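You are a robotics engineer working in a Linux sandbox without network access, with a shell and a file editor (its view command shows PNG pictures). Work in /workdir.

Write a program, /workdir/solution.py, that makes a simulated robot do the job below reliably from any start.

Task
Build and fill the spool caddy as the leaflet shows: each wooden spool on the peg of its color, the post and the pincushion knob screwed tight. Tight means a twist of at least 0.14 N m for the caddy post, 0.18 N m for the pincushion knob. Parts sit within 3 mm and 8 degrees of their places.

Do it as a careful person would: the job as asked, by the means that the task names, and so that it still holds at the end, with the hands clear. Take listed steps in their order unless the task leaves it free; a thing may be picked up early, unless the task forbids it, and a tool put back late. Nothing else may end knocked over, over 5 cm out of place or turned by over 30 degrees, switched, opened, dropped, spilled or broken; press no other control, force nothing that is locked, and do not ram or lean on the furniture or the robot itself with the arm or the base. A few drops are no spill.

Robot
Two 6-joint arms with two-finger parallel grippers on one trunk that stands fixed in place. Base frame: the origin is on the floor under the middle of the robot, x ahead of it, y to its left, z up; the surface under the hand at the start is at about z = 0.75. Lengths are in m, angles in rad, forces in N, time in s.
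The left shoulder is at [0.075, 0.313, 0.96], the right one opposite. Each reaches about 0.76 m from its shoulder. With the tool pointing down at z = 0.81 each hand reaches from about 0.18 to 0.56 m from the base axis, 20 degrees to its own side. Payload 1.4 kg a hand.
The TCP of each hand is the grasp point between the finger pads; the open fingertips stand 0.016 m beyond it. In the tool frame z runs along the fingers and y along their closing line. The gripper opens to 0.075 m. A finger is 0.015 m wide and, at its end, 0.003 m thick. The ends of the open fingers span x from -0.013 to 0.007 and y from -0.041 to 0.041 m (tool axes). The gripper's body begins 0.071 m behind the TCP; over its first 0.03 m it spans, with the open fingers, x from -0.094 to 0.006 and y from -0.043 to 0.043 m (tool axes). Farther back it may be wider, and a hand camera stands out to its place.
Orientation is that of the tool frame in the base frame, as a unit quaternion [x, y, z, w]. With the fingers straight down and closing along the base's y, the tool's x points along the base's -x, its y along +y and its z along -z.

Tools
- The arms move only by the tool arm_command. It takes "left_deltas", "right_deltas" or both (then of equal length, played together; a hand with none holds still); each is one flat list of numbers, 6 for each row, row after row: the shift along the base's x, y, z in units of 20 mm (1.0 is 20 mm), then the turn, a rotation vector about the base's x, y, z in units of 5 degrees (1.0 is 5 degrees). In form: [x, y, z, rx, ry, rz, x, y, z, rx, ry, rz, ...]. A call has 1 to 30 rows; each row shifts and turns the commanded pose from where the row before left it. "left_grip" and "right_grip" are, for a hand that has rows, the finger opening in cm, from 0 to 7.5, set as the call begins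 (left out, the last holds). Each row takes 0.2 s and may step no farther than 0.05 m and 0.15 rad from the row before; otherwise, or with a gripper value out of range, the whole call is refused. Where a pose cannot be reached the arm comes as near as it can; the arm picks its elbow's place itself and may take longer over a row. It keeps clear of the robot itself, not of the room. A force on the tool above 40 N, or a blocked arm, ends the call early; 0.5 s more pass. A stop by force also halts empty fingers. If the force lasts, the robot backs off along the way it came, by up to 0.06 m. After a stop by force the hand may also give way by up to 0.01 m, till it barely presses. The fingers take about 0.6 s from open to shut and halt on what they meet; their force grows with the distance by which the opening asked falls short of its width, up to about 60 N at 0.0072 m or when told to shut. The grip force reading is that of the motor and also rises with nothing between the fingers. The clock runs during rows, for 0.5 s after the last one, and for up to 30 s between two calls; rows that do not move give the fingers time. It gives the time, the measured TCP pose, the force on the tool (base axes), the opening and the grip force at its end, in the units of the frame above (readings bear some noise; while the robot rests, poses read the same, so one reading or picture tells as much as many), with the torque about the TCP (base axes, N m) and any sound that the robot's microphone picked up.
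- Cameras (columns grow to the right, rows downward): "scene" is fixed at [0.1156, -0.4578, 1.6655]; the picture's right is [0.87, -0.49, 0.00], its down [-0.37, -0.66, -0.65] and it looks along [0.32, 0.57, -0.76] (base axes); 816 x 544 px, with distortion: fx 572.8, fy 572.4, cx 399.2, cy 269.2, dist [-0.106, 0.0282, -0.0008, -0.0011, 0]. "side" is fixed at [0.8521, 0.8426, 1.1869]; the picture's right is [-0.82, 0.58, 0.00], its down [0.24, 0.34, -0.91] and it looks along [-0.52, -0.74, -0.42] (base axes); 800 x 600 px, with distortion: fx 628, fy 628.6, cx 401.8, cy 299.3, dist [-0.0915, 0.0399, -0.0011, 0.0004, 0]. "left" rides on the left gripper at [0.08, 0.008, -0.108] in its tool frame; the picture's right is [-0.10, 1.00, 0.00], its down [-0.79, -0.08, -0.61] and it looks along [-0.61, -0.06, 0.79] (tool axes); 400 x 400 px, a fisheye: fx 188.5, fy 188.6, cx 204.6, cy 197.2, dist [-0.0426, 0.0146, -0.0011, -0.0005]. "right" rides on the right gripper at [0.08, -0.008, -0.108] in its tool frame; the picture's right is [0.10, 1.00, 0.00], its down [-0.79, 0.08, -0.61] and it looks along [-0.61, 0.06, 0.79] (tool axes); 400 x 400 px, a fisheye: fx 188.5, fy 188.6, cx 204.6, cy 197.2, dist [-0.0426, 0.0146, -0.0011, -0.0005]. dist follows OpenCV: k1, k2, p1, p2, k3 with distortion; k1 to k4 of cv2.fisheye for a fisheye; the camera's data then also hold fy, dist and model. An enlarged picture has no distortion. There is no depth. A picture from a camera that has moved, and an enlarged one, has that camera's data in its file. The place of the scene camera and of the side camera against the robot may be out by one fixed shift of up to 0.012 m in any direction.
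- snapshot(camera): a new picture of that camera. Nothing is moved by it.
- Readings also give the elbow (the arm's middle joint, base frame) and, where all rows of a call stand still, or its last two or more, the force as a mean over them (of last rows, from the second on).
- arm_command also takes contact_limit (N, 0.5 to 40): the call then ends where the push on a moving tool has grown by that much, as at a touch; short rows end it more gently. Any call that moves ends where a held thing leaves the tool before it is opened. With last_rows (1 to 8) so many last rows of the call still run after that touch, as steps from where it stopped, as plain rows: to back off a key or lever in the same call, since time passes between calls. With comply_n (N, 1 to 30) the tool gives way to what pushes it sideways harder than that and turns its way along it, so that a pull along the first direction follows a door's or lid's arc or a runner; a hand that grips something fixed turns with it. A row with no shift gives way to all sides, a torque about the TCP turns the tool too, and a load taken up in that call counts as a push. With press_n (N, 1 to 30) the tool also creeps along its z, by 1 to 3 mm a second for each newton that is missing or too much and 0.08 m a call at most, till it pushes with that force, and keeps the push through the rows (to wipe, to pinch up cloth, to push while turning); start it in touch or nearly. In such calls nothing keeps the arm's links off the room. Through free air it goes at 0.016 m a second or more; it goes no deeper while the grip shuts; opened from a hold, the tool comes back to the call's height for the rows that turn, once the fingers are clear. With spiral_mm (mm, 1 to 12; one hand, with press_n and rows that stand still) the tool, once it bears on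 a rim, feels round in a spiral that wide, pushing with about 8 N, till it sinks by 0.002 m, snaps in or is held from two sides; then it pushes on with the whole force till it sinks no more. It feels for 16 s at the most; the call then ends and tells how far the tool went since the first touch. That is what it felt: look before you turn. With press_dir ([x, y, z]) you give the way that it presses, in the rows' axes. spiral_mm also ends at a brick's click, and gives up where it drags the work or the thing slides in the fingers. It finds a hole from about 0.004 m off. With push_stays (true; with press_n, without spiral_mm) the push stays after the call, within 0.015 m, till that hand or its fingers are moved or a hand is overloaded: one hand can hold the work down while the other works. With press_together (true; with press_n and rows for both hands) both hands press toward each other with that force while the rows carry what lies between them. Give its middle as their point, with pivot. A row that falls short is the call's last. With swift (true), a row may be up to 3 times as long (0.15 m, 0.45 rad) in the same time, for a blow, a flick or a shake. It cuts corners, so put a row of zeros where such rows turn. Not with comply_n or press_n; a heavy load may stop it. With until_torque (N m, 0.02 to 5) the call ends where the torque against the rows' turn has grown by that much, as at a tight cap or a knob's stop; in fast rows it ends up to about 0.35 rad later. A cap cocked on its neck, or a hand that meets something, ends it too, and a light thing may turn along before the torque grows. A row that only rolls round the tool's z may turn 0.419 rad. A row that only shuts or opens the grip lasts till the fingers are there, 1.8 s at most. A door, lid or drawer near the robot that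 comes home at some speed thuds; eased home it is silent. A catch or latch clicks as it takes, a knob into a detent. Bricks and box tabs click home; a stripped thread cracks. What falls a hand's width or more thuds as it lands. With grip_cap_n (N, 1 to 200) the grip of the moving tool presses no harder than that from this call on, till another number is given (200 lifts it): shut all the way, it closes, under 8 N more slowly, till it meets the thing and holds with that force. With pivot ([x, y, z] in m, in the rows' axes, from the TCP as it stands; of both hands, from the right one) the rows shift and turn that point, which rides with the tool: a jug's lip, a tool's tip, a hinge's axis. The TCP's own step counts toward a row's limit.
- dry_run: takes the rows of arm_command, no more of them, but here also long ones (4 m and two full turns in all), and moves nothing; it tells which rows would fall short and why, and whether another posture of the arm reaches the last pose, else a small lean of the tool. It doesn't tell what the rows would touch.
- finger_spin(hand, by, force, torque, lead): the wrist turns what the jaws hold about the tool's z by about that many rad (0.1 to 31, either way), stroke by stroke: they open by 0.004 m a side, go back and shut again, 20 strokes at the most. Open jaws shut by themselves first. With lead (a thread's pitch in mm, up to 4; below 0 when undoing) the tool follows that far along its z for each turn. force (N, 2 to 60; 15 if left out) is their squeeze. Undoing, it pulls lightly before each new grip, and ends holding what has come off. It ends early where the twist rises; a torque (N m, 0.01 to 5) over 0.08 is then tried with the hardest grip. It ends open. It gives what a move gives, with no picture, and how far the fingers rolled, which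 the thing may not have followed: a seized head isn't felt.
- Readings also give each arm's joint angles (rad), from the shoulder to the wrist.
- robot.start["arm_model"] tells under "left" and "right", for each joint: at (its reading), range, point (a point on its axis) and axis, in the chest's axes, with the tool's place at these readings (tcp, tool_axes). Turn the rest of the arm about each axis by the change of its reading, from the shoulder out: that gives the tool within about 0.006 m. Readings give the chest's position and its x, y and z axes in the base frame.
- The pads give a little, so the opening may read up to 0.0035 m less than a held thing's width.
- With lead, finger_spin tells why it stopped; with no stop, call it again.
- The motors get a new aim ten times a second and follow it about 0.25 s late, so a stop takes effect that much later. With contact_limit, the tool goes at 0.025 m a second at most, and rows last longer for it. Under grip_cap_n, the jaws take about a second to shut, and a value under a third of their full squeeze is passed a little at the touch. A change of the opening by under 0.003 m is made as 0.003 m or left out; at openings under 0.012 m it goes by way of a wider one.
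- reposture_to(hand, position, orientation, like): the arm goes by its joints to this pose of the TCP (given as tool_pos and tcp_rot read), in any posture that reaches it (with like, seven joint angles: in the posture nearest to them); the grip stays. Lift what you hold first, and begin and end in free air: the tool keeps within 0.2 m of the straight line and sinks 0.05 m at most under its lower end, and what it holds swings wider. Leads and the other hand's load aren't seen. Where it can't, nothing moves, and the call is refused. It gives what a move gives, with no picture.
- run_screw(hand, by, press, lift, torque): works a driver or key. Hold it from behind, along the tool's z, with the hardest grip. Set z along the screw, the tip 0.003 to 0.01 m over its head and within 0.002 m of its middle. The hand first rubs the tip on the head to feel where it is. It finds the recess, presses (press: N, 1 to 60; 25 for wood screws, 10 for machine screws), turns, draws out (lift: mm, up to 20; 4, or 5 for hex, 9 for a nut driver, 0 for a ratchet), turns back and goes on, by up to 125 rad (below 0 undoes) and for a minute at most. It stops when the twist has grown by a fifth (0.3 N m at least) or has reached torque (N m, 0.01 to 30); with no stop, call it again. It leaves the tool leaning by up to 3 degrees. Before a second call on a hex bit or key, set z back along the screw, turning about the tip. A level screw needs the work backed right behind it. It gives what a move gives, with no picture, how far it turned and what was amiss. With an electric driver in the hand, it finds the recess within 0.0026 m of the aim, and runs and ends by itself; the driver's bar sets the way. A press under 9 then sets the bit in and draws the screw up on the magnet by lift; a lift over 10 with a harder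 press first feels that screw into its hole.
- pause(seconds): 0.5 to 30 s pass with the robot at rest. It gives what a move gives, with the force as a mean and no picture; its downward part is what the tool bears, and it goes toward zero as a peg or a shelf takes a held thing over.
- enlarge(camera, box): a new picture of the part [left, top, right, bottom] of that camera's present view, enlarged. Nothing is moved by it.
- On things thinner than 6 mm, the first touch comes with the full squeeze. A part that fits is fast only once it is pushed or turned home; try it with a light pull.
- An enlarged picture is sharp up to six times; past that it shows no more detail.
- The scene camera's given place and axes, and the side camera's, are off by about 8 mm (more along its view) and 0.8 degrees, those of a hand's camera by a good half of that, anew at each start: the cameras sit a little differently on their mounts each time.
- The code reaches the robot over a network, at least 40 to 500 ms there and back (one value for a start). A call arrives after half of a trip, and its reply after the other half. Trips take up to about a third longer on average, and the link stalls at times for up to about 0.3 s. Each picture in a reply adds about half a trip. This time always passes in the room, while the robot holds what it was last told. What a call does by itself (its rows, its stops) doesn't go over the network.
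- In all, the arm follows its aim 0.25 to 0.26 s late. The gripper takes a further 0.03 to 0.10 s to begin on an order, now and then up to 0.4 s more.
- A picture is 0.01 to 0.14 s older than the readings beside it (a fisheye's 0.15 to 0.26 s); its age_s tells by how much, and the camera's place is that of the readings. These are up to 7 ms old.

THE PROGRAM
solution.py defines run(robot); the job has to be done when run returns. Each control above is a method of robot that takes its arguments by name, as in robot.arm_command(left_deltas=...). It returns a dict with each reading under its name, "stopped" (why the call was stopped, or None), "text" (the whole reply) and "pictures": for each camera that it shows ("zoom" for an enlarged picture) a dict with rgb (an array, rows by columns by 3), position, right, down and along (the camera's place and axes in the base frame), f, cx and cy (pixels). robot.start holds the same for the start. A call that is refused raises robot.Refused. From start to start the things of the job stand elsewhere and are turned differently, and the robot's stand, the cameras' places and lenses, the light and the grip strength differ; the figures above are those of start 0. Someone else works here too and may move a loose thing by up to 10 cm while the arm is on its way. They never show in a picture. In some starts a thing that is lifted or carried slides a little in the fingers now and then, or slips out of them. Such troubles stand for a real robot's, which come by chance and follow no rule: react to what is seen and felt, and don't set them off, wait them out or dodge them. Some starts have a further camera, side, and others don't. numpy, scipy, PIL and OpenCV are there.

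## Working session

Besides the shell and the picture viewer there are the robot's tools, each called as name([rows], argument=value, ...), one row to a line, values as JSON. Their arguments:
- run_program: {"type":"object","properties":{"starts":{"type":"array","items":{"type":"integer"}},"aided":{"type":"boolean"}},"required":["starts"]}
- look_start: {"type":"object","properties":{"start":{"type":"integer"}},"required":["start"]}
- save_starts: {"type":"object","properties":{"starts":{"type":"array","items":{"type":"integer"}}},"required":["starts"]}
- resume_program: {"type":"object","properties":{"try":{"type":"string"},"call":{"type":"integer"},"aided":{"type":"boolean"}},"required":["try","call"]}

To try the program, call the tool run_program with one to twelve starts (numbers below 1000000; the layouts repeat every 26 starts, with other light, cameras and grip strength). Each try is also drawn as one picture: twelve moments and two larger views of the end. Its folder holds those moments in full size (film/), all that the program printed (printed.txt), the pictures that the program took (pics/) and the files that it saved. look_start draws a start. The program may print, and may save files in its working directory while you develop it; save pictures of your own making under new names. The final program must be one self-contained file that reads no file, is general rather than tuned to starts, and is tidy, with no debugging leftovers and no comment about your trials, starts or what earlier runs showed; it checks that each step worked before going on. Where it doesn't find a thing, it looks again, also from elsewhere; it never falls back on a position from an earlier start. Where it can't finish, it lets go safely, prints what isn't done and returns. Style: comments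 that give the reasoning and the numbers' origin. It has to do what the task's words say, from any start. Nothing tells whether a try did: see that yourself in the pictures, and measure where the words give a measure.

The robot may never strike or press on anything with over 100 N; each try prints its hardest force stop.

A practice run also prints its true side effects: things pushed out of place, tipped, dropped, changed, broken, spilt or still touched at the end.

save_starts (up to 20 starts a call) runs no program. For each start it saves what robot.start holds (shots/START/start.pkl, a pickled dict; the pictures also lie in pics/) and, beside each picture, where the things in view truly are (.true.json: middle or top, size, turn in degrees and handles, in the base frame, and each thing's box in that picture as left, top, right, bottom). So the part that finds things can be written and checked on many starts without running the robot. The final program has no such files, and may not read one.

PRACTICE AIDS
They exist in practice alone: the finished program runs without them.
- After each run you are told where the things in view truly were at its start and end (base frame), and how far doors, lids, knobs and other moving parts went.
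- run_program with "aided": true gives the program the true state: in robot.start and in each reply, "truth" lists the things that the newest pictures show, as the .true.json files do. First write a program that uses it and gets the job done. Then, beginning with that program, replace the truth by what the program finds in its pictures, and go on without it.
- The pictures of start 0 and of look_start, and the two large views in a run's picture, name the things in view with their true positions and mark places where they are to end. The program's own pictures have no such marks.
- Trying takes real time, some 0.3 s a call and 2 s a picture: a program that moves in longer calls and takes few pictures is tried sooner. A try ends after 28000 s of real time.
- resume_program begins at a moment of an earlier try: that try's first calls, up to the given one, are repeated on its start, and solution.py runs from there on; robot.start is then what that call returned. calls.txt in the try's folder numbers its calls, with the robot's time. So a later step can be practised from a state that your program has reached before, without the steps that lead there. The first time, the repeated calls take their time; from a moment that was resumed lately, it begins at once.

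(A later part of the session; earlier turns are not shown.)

```bash
cd /workdir && wc -l src/*.py && cat src/10_geometry.py src/20_shapes.py src/30_vision.py
```

```text
   123 src/10_geometry.py
   207 src/20_shapes.py
   199 src/30_vision.py
   193 src/35_finding.py
   239 src/40_arm.py
    41 src/45_calibration.py
   133 src/50_rig.py
   170 src/55_world.py
   340 src/60_planning.py
   275 src/65_lookout.py
   367 src/70_job.py
  2287 total
from contextlib import suppress
from dataclasses import dataclass, replace
from functools import cached_property
from itertools import combinations_with_replacement, islice, product

import cv2
import numpy as np
from scipy.optimize import least_squares
from scipy.spatial.transform import Rotation

MM = 0.001
DEG = np.pi / 180
UP = np.array([0.0, 0.0, 1.0])
TABLE = 0.75        # height of the table top, from the task


class Trouble(Exception):
    """A step did not work out; the caller looks again and retries, or gives up."""


# ---------------------------------------------------------------------------------------------
# Poses: 4 x 4 matrices in the robot's base frame. Most helpers also take stacks of them.
# ---------------------------------------------------------------------------------------------

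def pose(rotation=np.eye(3), position=(0.0, 0.0, 0.0)):
    rotation, position = np.asarray(rotation), np.asarray(position)
    T = np.zeros(np.broadcast_shapes(rotation.shape[:-2], position.shape[:-1]) + (4, 4))
    T[..., :3, :3], T[..., :3, 3], T[..., 3, 3] = rotation, position, 1.0
    return T


def shift(x=0.0, y=0.0, z=0.0):
    return pose(position=np.stack(np.broadcast_arrays(x, y, z), -1))


def turn(axis, angle):
    """Rotation about the x, y or z axis (0, 1, 2)."""
    T = pose(position=np.zeros(np.shape(angle) + (3,)))
    i, j = (axis + 1) % 3, (axis + 2) % 3
    T[..., i, i] = T[..., j, j] = np.cos(angle)
    T[..., j, i], T[..., i, j] = np.sin(angle), -np.sin(angle)
    return T


def inverse(T):
    back = np.swapaxes(T[..., :3, :3], -1, -2)
    return pose(back, -(back @ T[..., :3, 3:])[..., 0])


def carry(T, points):
    """Points (n x 3) given in the frame T, in the frame that T is given in."""
    return points @ np.swapaxes(T[..., :3, :3], -1, -2) + T[..., None, :3, 3]


def nudged(T, step):
    """T shifted by step[:3] and turned about its own origin by the rotation vector step[3:]."""
    spin = Rotation.from_rotvec(step[..., 3:].reshape(-1, 3)).as_matrix().reshape(step.shape[:-1] + (3, 3))
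    return pose(spin @ T[..., :3, :3], T[..., :3, 3] + step[..., :3])


def between(A, B):
    """The step that nudges A to B."""
    move, spin = B[..., :3, 3] - A[..., :3, 3], B[..., :3, :3] @ np.swapaxes(A[..., :3, :3], -1, -2)
    return np.concatenate([move, Rotation.from_matrix(spin.reshape(-1, 3, 3)).as_rotvec().reshape(move.shape)], -1)


def length(v):
    return np.linalg.norm(v, axis=-1)


def unit(v):
    return v / (length(v)[..., None] + 1e-12)


def wrap(angle, period=2 * np.pi):
    return (angle + period / 2) % period - period / 2


def yaw_of(T):
    return np.arctan2(T[..., 1, 0], T[..., 0, 0])


def tilt_of(T):
    return np.arccos(np.clip(T[..., 2, 2], -1, 1))


def heading_of(v):
    return np.arctan2(v[..., 1], v[..., 0])


def on_table(T):
    """T set level on the table; its place and yaw stay."""
    return shift(*T[:2, 3], TABLE) @ turn(2, yaw_of(T))


def lowered(T, eye, by):
    """T moved along the line of sight from eye till it is lower by so much."""
    sight = T[:3, 3] - eye
    return pose(position=sight * by / max(-sight[2], 0.01)) @ T


def about(point, T):
    """The motion T, made about this point in place of the origin."""
    return pose(position=point) @ T @ pose(position=-point)


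def grid(*axes):
    """All combinations of the given values, as one flat array for each."""
    return [values.ravel() for values in np.meshgrid(*axes, indexing='ij')]


def ball(centre, radius):
    """Points that span a ball."""
    return centre + radius * np.r_[np.eye(3), -np.eye(3)]


def tool_facing(heading, pitch):
    """Fingers closing level, and leaning by pitch from straight down toward heading.

    The hand camera is then on the side away from heading.
    """
    return turn(2, heading) @ turn(1, np.pi - np.asarray(pitch))


# ---------------------------------------------------------------------------------------------
# The kit. Every piece is made of turned bodies. Their profiles (radius and height in mm, from
# the foot up) were measured in enlarged pictures and are good to about 0.1 mm.
# ---------------------------------------------------------------------------------------------

class Shape:
    """Turned bodies with parallel axes: (x, y, [(radius, height, finish of the face up to there)])."""

    def __init__(self, *bodies):
        self.bodies, faces, rings, finish = bodies, [], [], []
        for x, y, profile in bodies:
            first = len(faces)
            for a, b in zip(profile, profile[1:]):
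                faces.append((x, y, a[0], a[1], b[0], b[1]))
                finish.append(b[2])
            last = len(faces) - 1
            rings += [(x, y, p[0], p[1], max(first + i - 1, first), min(first + i, last))
                      for i, p in enumerate(profile) if p[0] > 0]
        self.faces = np.array(faces) * MM
        self.rings, self.ring_faces = np.array(rings)[:, :4] * MM, np.array(rings)[:, 4:].astype(int)
        run = self.faces[:, 4:] - self.faces[:, 2:4]
        self.widths, self.normals = length(run), unit(run)[:, ::-1] * [1, -1]
        a, b = self.ring_faces.T
        self.finish = finish = np.array(finish)
        # A ring that is no outline shows well where the finish changes, faintly at a crease.
        creased = (self.normals[a] * self.normals[b]).sum(1) < 0.5
        self.ring_shows = np.where((finish[a] != finish[b]) | (a == b), 1.0, 0.3 * creased)
        self.height = self.rings[:, 3].max()
        self.radius = (length(self.rings[:, :2]) + self.rings[:, 2]).max()
        self.span = np.hypot(self.radius, self.height / 2)
        c, s = np.cos(np.arange(16) * np.pi / 8), np.sin(np.arange(16) * np.pi / 8)
        self.rims = np.vstack([np.c_[x + r * c, y + r * s, z + 0 * c] for x, y, r, z in self.rings])

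    def middle(self, T):
        return T[..., :3, 3] + T[..., :3, 2] * self.height / 2

    def placed(self, middle, heading=0.0, tilt=0.0):
        """The pose that has its middle there and its axis leaning by tilt toward heading."""
        return pose(position=middle) @ turn(2, heading) @ turn(1, tilt) @ shift(z=-self.height / 2)

    def around(self, T, margin):
        """Points that span the shape and a margin."""
        return ball(self.middle(T), self.span + margin)

    def moved(self, dx, dy, dz):
        """Its bodies, shifted (mm), to be built into another shape."""
        return [(x + dx, y + dy, [(r, z + dz, *finish) for r, z, *finish in profile]) for x, y, profile in self.bodies]

    def cast(self, eye, rays):
        """For each ray eye + t * ray: t and the face of its first hit (inf and -1 for a miss)."""
        x, y, r0, z0, r1, z1 = self.faces.T
        ex, ey = eye[0] - x, eye[1] - y
        dx, dy, dz = rays.T[..., None]
        flat = z1 == z0
        slope = (r1 - r0) / np.where(flat, 1, z1 - z0)
        r = r0 + slope * (eye[2] - z0)
        a, b = dx * dx + dy * dy - (slope * dz) ** 2, ex * dx + ey * dy - r * slope * dz
        with np.errstate(all='ignore'):
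            t = (z0 - eye[2]) / dz
            off = np.hypot(ex + t * dx, ey + t * dy)
            hit = np.where(flat & (t > 0) & ((off - r0) * (off - r1) <= 0), t, np.inf)
            root = np.sqrt(b * b - a * (ex * ex + ey * ey - r * r))
            for t in ((-b - root) / a, (-b + root) / a):
                z = eye[2] + t * dz
                hit = np.where(~flat & (t > 0) & (t < hit) & ((z - z0) * (z - z1) <= 0), t, hit)
        t = hit.min(1)
        return t, np.where(np.isfinite(t), hit.argmin(1), -1)

    def edges(self, eye, spacing):
        """Points, tangents and weights of the edges that show from eye."""
        def spread(counts):
            owner = np.repeat(np.arange(len(counts)), counts)
            return owner, (np.arange(len(owner)) - (np.cumsum(counts) - counts)[owner] + 0.5) / counts[owner]

        ring, part = spread(np.clip(2 * np.pi * self.rings[:, 2] / spacing, 10, 160).astype(int))
        x, y, r, z = self.rings[ring].T
        c, s = np.cos(2 * np.pi * part), np.sin(2 * np.pi * part)
        points, tangents = np.c_[x + r * c, y + r * s, z], np.c_[-s, c, 0 * c]
        sight = eye - points
        sight = np.c_[sight[:, 0] * c + sight[:, 1] * s, sight[:, 2]]
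        front = (self.normals[self.ring_faces[ring]] * sight[:, None]).sum(2) > 0
        weights = np.where(front[:, 0] != front[:, 1], 1.0, front[:, 0] * self.ring_shows[ring])

        # The two straight outlines of each cone or cylinder face.
        counts = np.maximum(1, np.round(self.widths / spacing)).astype(int) * (self.normals[:, 0] > 0.05)
        face, part = spread(counts)
        x, y, r0, z0, r1, z1 = self.faces[face].T
        graze = (r0 - self.normals[face, 1] / self.normals[face, 0] * (eye[2] - z0)) / np.hypot(eye[0] - x, eye[1] - y)
        for side in (-1, 1):
            angle = np.arctan2(eye[1] - y, eye[0] - x) + side * np.arccos(np.clip(graze, -1, 1))
            c, s, r = np.cos(angle), np.sin(angle), r0 + part * (r1 - r0)
            points = np.r_[points, np.c_[x + r * c, y + r * s, z0 + part * (z1 - z0)]]
            tangents = np.r_[tangents, unit(np.c_[(r1 - r0) * c, (r1 - r0) * s, z1 - z0])]
            weights = np.r_[weights, np.minimum(1, self.widths[face] / spacing) * (np.abs(graze) < 1)]
        points, tangents, weights = points[weights > 0], tangents[weights > 0], weights[weights > 0]
        open_ = (1 - self.cast(eye, points - eye)[0]) * length(points - eye) < 0.6 * MM
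        return points[open_], tangents[open_], weights[open_]


# The leaflet's view from above: red in front, then these against the clock.
PEG_COLOURS = ('red', 'orange', 'yellow', 'green', 'blue', 'purple', 'white')
PEGS = {colour: 66.0 * np.array([np.sin(2 * np.pi * i / 7), -np.cos(2 * np.pi * i / 7)])
        for i, colour in enumerate(PEG_COLOURS)}
PINS = [39.0 * np.array([np.cos(angle), np.sin(angle)]) for angle in np.array([45, 135, 225, -45]) * DEG]

BASE = Shape(
    (0, 0, [(0, -1), (83, -1, 'walnut'), (87.4, 3.4, 'walnut'), (87.75, 13.4, 'walnut'), (83.95, 20, 'walnut'),
            (0, 20, 'walnut')]),
    (0, 0, [(2.5, 20), (2.5, 32.8, 'steel'), (1.9, 33.8, 'steel'), (0, 33.8, 'steel')]),
    *[(*PEGS[colour], [(16.47, 20.1), (2.93, 20.1, colour), (2.93, 48.4, 'beech'), (2.45, 49.4, 'beech'),
                       (0, 49.4, 'beech')]) for colour in PEG_COLOURS])
POST = Shape((0, 0, [(0, 14), (3.2, 14, 'hole'), (3.2, 0, 'hole'), (14.92, 0, 'walnut'), (14.92, 14.85, 'walnut'),
                     (9, 20.1, 'walnut'), (11.97, 26.7, 'walnut'), (11.97, 57.5, 'walnut'), (9.1, 65.65, 'walnut'),
                     (13.92, 73.6, 'walnut'), (13.92, 79.7, 'walnut'), (2.95, 79.7, 'walnut'), (2.95, 108.4, 'steel'),
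                     (2.1, 109.6, 'steel'), (0, 109.6, 'steel')]))
TIER = Shape(
    (0, 0, [(3.27, 0), (52.9, 0, 'walnut'), (52.9, 6.4, 'walnut'), (52.5, 6.8, 'walnut'), (13.33, 6.8, 'walnut'),
            (13.33, 17.7, 'walnut'), (3.27, 17.7, 'walnut'), (3.27, 0, 'hole')]),
    *[(*pin, [(2.7, 6.8), (2.7, 19.2, 'beech'), (1.7, 20.8, 'beech'), (0, 20.8, 'beech')]) for pin in PINS])
KNOB = Shape((0, 0, [(0, 12), (3.2, 12, 'hole'), (3.2, 0, 'hole'), (15.8, 0, 'walnut'), (15.8, 13, 'walnut'),
                     (22.95, 17.7, 'walnut'), (22.95, 27.7, 'walnut'), (21.7, 31.7, 'cushion'), (19.75, 35.8, 'cushion'),
                     (14.4, 40.6, 'cushion'), (7.3, 43.8, 'cushion'), (0, 44.7, 'cushion')]))
THIMBLE = Shape((0, 0, [(0, 19), (6.3, 17, 'brass'), (8.4, 0, 'brass'), (9.55, 0, 'brass'), (9.55, 1.95, 'brass'),
                        (8.88, 3.3, 'brass'), (7.14, 17.6, 'brass'), (5, 20.85, 'brass'), (0, 20.85, 'brass')]))
BOBBIN = Shape((0, 0, [(3.1, 0), (10.29, 0, 'steel'), (10.29, 1.05, 'steel'), (9.39, 1.05, 'steel'), (9.39, 10.5, 'pink'),
                       (10.29, 10.5, 'steel'), (10.29, 11.55, 'steel'), (3.1, 11.55, 'steel'), (3.1, 0, 'hole')]))

# What a held part is lined up with, once the post is in the base and the tier on the post.
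BASE_WITH_POST = Shape(*BASE.bodies, *POST.moved(0, 0, 20))
TIER_WITH_STUD = Shape(*TIER.bodies, *POST.moved(0, 0, -79.7))


def spool_shape(colour):
    return Shape((0, 0, [(3.5, 0), (4.8, 0, 'beech'), (12.42, 0, colour), (14.5, 0, 'beech'), (14.86, 0.35, 'beech'),
                         (14.86, 2.3, 'beech'), (12.3, 5.1, 'beech'), (14.04, 5.1, colour), (14.04, 35.1, colour),
                         (12.3, 35.1, colour), (14.86, 37.9, 'beech'), (14.86, 39.85, 'beech'), (14.5, 40.2, 'beech'),
                         (12.42, 40.2, 'beech'), (4.8, 40.2, colour), (3.5, 40.2, 'beech'), (3.5, 0, 'hole')]))


@dataclass(eq=False)
class Kind:
    name: str
    shape: Shape
    colour: str                 # the finish by which it is spotted
    bulk: list                  # cylinders that hold it: (x, y, radius, from, to), in mm
    grips: list = ()            # where the pads may take it: (height, width) in mm, and the planner's cost for that
    girth: float = 0.0          # what the open fingers have to pass, in mm
    either_end: bool = False    # it is the same upside down
    support: float = 0.5        # share of its edges that a true sighting shows at least


# Grip heights keep the fingertips, which reach 8 mm below the pads' middle, off what the part stands on;
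# the high, costly ones are for a hand that has to lie flat. Walnut on walnut and steel on the grey
# table show few edges, hence the lower shares.
BASE_KIND = Kind('caddy base', BASE, 'walnut', [(0, 0, 88, 0, 19), (0, 0, 2.5, 20, 34)]
                 + [(*peg, 3, 20, 49.4) for peg in PEGS.values()])
POST_KIND = Kind('caddy post', POST, 'walnut', [(0, 0, 15, 0, 18), (0, 0, 12, 18, 70), (0, 0, 14, 70, 80), (0, 0, 3, 80, 110)],
                 [(48, 24, 0), (35, 24, 0.15), (76, 27.8, 0.3)], 30)
TIER_KIND = Kind('upper tier', TIER, 'walnut', [(0, 0, 53, 0, 5.8), (0, 0, 13.3, 6.8, 17.7)]
                 + [(*pin, 2.7, 6.8, 20.8) for pin in PINS], [(16.3, 26.7, 0)], 26.7, support=0.45)
KNOB_KIND = Kind('pincushion knob', KNOB, 'cushion', [(0, 0, 16, 0, 15), (0, 0, 23, 15, 33), (0, 0, 18, 33, 44)],
                 [(24, 45.9, 0), (28, 45.9, 0.8)], 46, support=0.35)
BOBBIN_KIND = Kind('bobbin', BOBBIN, 'pink', [(0, 0, 10.3, 0, 11.6)], [(9.5, 20.6, 0), (12, 20.6, 0.8)], 20.6, True, 0.4)
THIMBLE_KIND = Kind('thimble', THIMBLE, 'brass', [(0, 0, 9.5, 0, 4), (0, 0, 8.5, 4, 20.9)],
                    [(12, 16.2, 0), (10, 16.8, 0.15), (16, 15.2, 0.8)], 19)
SPOOL_KINDS = {colour: Kind(f'{colour} spool', spool_shape(colour), colour, [(0, 0, 14.9, 0, 40.2)],
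                            [(27, 29.2, 0), (20, 28.6, 0.15), (34, 29.7, 0.3)], 29.7, True) for colour in PEG_COLOURS}


class Outline:
    """Straight edges, as lines through lists of corners."""

    def __init__(self, *outlines):
        self.outlines = outlines

    def edges(self, eye, spacing):
        points, tangents = [], []
        for outline in self.outlines:
            for a, b in zip(outline, outline[1:]):
                count = int(np.clip(length(b - a) / spacing, 3, 14))
                points.append(a + np.linspace(0.15, 0.85, count)[:, None] * (b - a))
                tangents.append(np.tile(unit(b - a), (count, 1)))
        points = np.vstack(points)
        return points, np.vstack(tangents), np.ones(len(points))


SQUARE = np.array([(1, 1, 0), (1, -1, 0), (-1, -1, 0), (-1, 1, 0), (1, 1, 0)])

# The two square boards that parts come on. The larger one has three short pins along one side.
BOARD_HALVES, BOARD_HEIGHT = (0.095, 0.105), 0.009
BOARD_PINS = shift(np.array([-0.071, -0.021, 0.029]), -0.059, BOARD_HEIGHT)

# The leaflet: an A3 sheet that leans back on a stand.
SHEET = shift(z=0.0045) @ turn(1, -60 * DEG) @ shift(x=0.15)      # its middle, from that of its foot
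SHEET_HALF = np.array([0.15, 0.21, 0.0])
SHEET_CORNERS = SQUARE * SHEET_HALF
LEAFLET = Outline(carry(SHEET, SHEET_CORNERS))

# A finger's outline as the hand's own camera sees it, in the tool frame (mm, y from the pad):
# along the straight edge to the tip, and back along the flared edge.
FINGER = np.array([(6.7, 19.4, -40.9), (6.0, 7.82, -12.4), (5.9, 3.02, 14.1), (6.0, 2.04, 15.1),
                   (4.57, 0.25, 16.05), (-8.94, -0.07, 12.15), (-34.7, 0.8, -20.9)]) * MM


def both_fingers(points, opening):
    return [(points + [0, opening / 2, 0]) * [1, side, 1] for side in (-1, 1)]

# ---------------------------------------------------------------------------------------------
# Measuring in pictures: a shape's edges are projected and pulled onto the edges in the picture.
# ---------------------------------------------------------------------------------------------

# Colours as log(red / green) and log(green / blue), which light and shade hardly change. Each finish
# lies near a line from its glossy or pale look to its full one: (one end, other end, scatter).
TINTS = {'white': ((-0.02, 0.0), (0.06, 0.12), 0.05), 'board': ((0.13, 0.17), (0.2, 0.31), 0.04),
         'beech': ((0.2, 0.33), (0.32, 0.53), 0.06), 'walnut': ((0.2, 0.1), (0.43, 0.36), 0.05),
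         'red': ((0.85, 0.02), (1.15, 0.04), 0.12), 'cushion': ((0.55, 0.01), (1.0, -0.03), 0.08),
         'pink': ((0.42, -0.13), (0.53, 0.0), 0.07), 'orange': ((0.55, 0.54), (0.68, 0.85), 0.1),
         'yellow': ((0.18, 0.95), (0.27, 1.4), 0.13), 'brass': ((0.2, 0.62), (0.33, 0.95), 0.09),
         'green': ((-0.65, 0.52), (-0.45, 0.45), 0.13), 'blue': ((-0.4, -0.6), (-0.2, -0.4), 0.12),
         'purple': ((0.32, -0.58), (0.37, -0.4), 0.11)}


class View:
    """An enlarged (undistorted) picture and the pose T of the camera that took it."""

    def __init__(self, picture, T):
        self.rgb, self.f, self.T = picture['rgb'], picture['f'], T
        self.centre = np.array([picture['cx'], picture['cy']])
        self.size = np.array(self.rgb.shape[1::-1])
        self.smooth = cv2.GaussianBlur(self.rgb.astype(np.float32), (0, 0), 0.7)
        self.covered = np.zeros(self.rgb.shape[:2], np.float32)     # 1 where something is in the way
        self.maps = {}

    @cached_property
    def tint(self):
        return -np.diff(np.log(self.smooth + 12), axis=2)       # the 12 keeps grain in the dark from counting

    def likeness(self, finish):
        """For each pixel, from 0 to 1, how well its colour fits this finish."""
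        if finish not in self.maps:
            pale, full, scatter = (np.float32(value) for value in TINTS[finish])
            along = np.clip((self.tint - pale) @ (full - pale) / ((full - pale) @ (full - pale)), 0, 1)
            self.maps[finish] = np.exp(-0.5 * (length(self.tint - pale - along[..., None] * (full - pale)) / scatter) ** 2)
        return self.maps[finish]

    def blurred(self, sigma):
        if sigma not in self.maps:
            self.maps[sigma] = cv2.GaussianBlur(self.smooth, (0, 0), sigma)
        return self.maps[sigma]

    @property
    def eye(self):
        return self.T[:3, 3]

    def project(self, points):
        local = (points - self.eye) @ self.T[:3, :3]
        return self.f * local[..., :2] / np.maximum(local[..., 2:], 0.01) + self.centre

    def scale(self, point):
        """Pixels to the metre at this point."""
        return self.f / max((point - self.eye) @ self.T[:3, 2], 0.01)

    def rays(self, pixels):
        return np.concatenate([(pixels - self.centre) / self.f, np.ones_like(pixels[..., :1])], -1) @ self.T[:3, :3].T

    def on_level(self, pixels, z):
        rays = self.rays(pixels)
        return self.eye + rays * (z - self.eye[2]) / np.minimum(rays[..., 2:], -1e-3)

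    def shows(self, pixels):
        inside = ((pixels > 3) & (pixels < self.size - 4)).all(-1)
        return inside & (sample(self.covered, pixels) < 0.5)

    def cover(self, points, margin=2):
        """Marks the convex hull of these points as out of sight."""
        hull = cv2.convexHull(np.clip(self.project(points), -5000, 5000).astype(np.int32))
        cv2.fillConvexPoly(self.covered, hull, 1.0)
        cv2.polylines(self.covered, [hull], True, 1.0, 2 * margin + 1)


def sample(image, pixels):
    """Bilinear samples of a picture at any array of (column, row)."""
    flat = pixels.reshape(-1, 2).astype(np.float32)
    rows = np.zeros((len(flat) // 1024 + 1, 1024, 2), np.float32)     # remap takes no long rows
    rows.reshape(-1, 2)[:len(flat)] = flat
    values = cv2.remap(image, rows, None, cv2.INTER_LINEAR, borderMode=cv2.BORDER_REPLICATE)
    return values.reshape((-1,) + image.shape[2:])[:len(flat)].reshape(pixels.shape[:-1] + image.shape[2:])


def in_front(eye, points, others):
    """Which points are hidden from eye by one of the (shape, pose) in others."""
    hidden = np.zeros(len(points), bool)
    reach = length(points - eye)
    rays = (points - eye) / reach[:, None]
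    for shape, T in others:
        near = ~hidden & (length(np.cross(rays, shape.middle(T) - eye)) < shape.span)
        if near.any():
            hidden[near] = shape.cast((eye - T[:3, 3]) @ T[:3, :3], rays[near] @ T[:3, :3])[0] < reach[near] - 0.6 * MM
    return hidden


def visible_edges(view, shape, T, others=(), spacing=6):
    """Edge points about spacing pixels apart: places, pixels, normals in the picture, weights."""
    eye = (view.eye - T[:3, 3]) @ T[:3, :3]
    points, tangents, weights = shape.edges(eye, spacing * length(eye) / view.f)
    points, tangents = carry(T, points), tangents @ T[:3, :3].T
    pixels = view.project(points)
    along = unit(view.project(points + 1e-4 * tangents) - pixels)
    seen = view.shows(pixels)
    seen[seen] = ~in_front(view.eye, points[seen], others)
    return points[seen], pixels[seen], (along[:, ::-1] * [-1, 1])[seen], weights[seen]


def edge_offsets(view, pixels, normals, reach):
    """How far along each normal the nearest clear edge lies (pixels), and how clear it is (0 to 1)."""
    steps = np.arange(-reach - 1, reach + 1.01, 0.5)
    across = pixels[:, None] + steps[:, None] * normals[:, None]
    along = (normals[:, ::-1] * [-1, 1])[:, None]
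    profile = sum(sample(view.smooth, across + k * along) for k in (-1.5, 0, 1.5)) / 3
    slope = length(profile[:, 2:] - profile[:, :-2])
    before, peak, after, steps = slope[:, :-2], slope[:, 1:-1], slope[:, 2:], steps[2:-2]
    appeal = ((peak >= after) & (peak > before)) * np.minimum(peak, 25) * np.exp(-0.5 * (steps / (0.6 * reach)) ** 2)
    best = np.arange(len(pixels)), appeal.argmax(1)
    before, peak, after = before[best], peak[best], after[best]
    fine = 0.25 * np.clip((before - after) / np.minimum(before - 2 * peak + after, -1e-6), -1, 1)
    # Grain makes slopes of up to 3 grey levels a pixel; from 15 on an edge is beyond doubt.
    return steps[best[1]] + fine, np.clip((peak - 3) / 12, 0, 1) * (appeal[best] > 0)


def doubt(position, angle):
    """The information matrix of a pose known to about so many m and rad (one figure or three each)."""
    return np.diag(np.r_[np.broadcast_to(position, 3), np.broadcast_to(angle, 3)] ** -2.0)


class Fit:
    """The pose T of one rigid thing that best explains its edges in one or more views.

    sights is a list of (view, shape); prior is what is known about the guess beforehand.
    support is the share of the edges in sight that were found, and seen is their number.
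    weakest is that share among the edges that run in the worst direction.
    """

    def __init__(self, sights, guess, prior, others=(), reaches=(10, 6, 4, 2.5, 2)):
        self.T, self.information, self.support, self.weakest, self.seen = guess, prior, 0.0, 0.0, 0.0
        for reach in reaches:
            rows = [self.measure(view, shape, others, reach) for view, shape in sights]
            change, offsets, weights, clear, normals = (np.concatenate(column) for column in zip(*rows))
            self.seen = weights.sum()
            if self.seen < 3:
                return
            back, step = between(self.T, guess), np.zeros(6)
            for k in range(6):
                # Wrong edges lose their say as the tolerance shrinks. Neighbouring points err
                # together, so each counts as if it were good to one pixel only.
                tolerance = max(0.35, 0.15 * reach, 0.5 * reach * 0.6 ** k)
                say = weights * clear / (1 + ((offsets - change @ step) / tolerance) ** 2)
                self.information = change.T @ (change * say[:, None]) + prior
                step = np.linalg.solve(self.information, change.T @ (say * offsets) + prior @ back)
            self.T = nudged(self.T, step)
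        found = weights * clear * (np.abs(offsets - change @ step) < 0.8)
        running = np.cos(heading_of(normals)[:, None] - np.arange(0, 180, 15) * DEG) ** 2
        self.support, self.weakest = found.sum() / self.seen, (found @ running / (weights @ running + 1e-9)).min()

    def measure(self, view, shape, others, reach):
        points, pixels, normals, weights = visible_edges(view, shape, self.T, others)
        offsets, clear = edge_offsets(view, pixels, normals, reach)
        local = (points - view.eye) @ view.T[:3, :3]
        by_shift = np.c_[normals, -(normals * local[:, :2]).sum(1) / local[:, 2]] * view.f / local[:, 2:] @ view.T[:3, :3].T
        return np.c_[by_shift, np.cross(points - self.T[:3, 3], by_shift)], offsets, weights, clear, normals


def colour_spots(view, shape, T, others=()):
    """Pixels spread over what shows of a shape, listed by the finish that should be seen there."""
    outline = view.project(carry(T, shape.rims))
    pixels = np.stack(grid(*np.linspace(outline.min(0), outline.max(0), 18)[1:-1].T), -1)
    rays = view.rays(pixels)
    depth, face = shape.cast((view.eye - T[:3, 3]) @ T[:3, :3], rays @ T[:3, :3])
    seen = (face >= 0) & view.shows(pixels)
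    seen[seen] = ~in_front(view.eye, view.eye + rays[seen] * depth[seen, None], others)
    finish = np.where(seen, shape.finish[face], '')
    return {name: pixels[finish == name] for name in TINTS if name in finish}


def slide(view, shape, T, radius, others=(), stride=None):
    """T moved across the line of sight by up to radius (m), to where edges and colours agree best.

    Also gives that agreement, from 0 to 1. stride is the search's step in pixels.
    """
    scale = view.scale(T[:3, 3])
    stride = stride or max(1.5, round(radius * scale / 7) / 2)
    _, pixels, normals, weights = visible_edges(view, shape, T, others, spacing=max(6, 2 * stride))
    if not len(pixels):
        return T, 0.0
    count = int(radius * scale / stride) + 1
    moves = np.stack(grid(*[stride * np.arange(-count, count + 1)] * 2), -1)
    moves = moves[length(moves) <= stride * count][:, None]
    blurred = view.blurred(0.8 * stride)
    rise = length(sample(blurred, pixels + moves + stride * normals) - sample(blurred, pixels + moves - stride * normals))
    agreement = np.sqrt(np.minimum(rise / 60, 1)) @ weights / weights.sum()
    spots = colour_spots(view, shape, T, others) if isinstance(shape, Shape) else None
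    if spots:
        likeness = np.hstack([sample(view.likeness(finish), at + moves) for finish, at in spots.items()])
        agreement = 0.65 * agreement + 0.35 * likeness.mean(1)
    best = moves[agreement.argmax(), 0]
    return pose(T[:3, :3], T[:3, 3] + view.T[:3, :2] @ best / scale), agreement.max()
```

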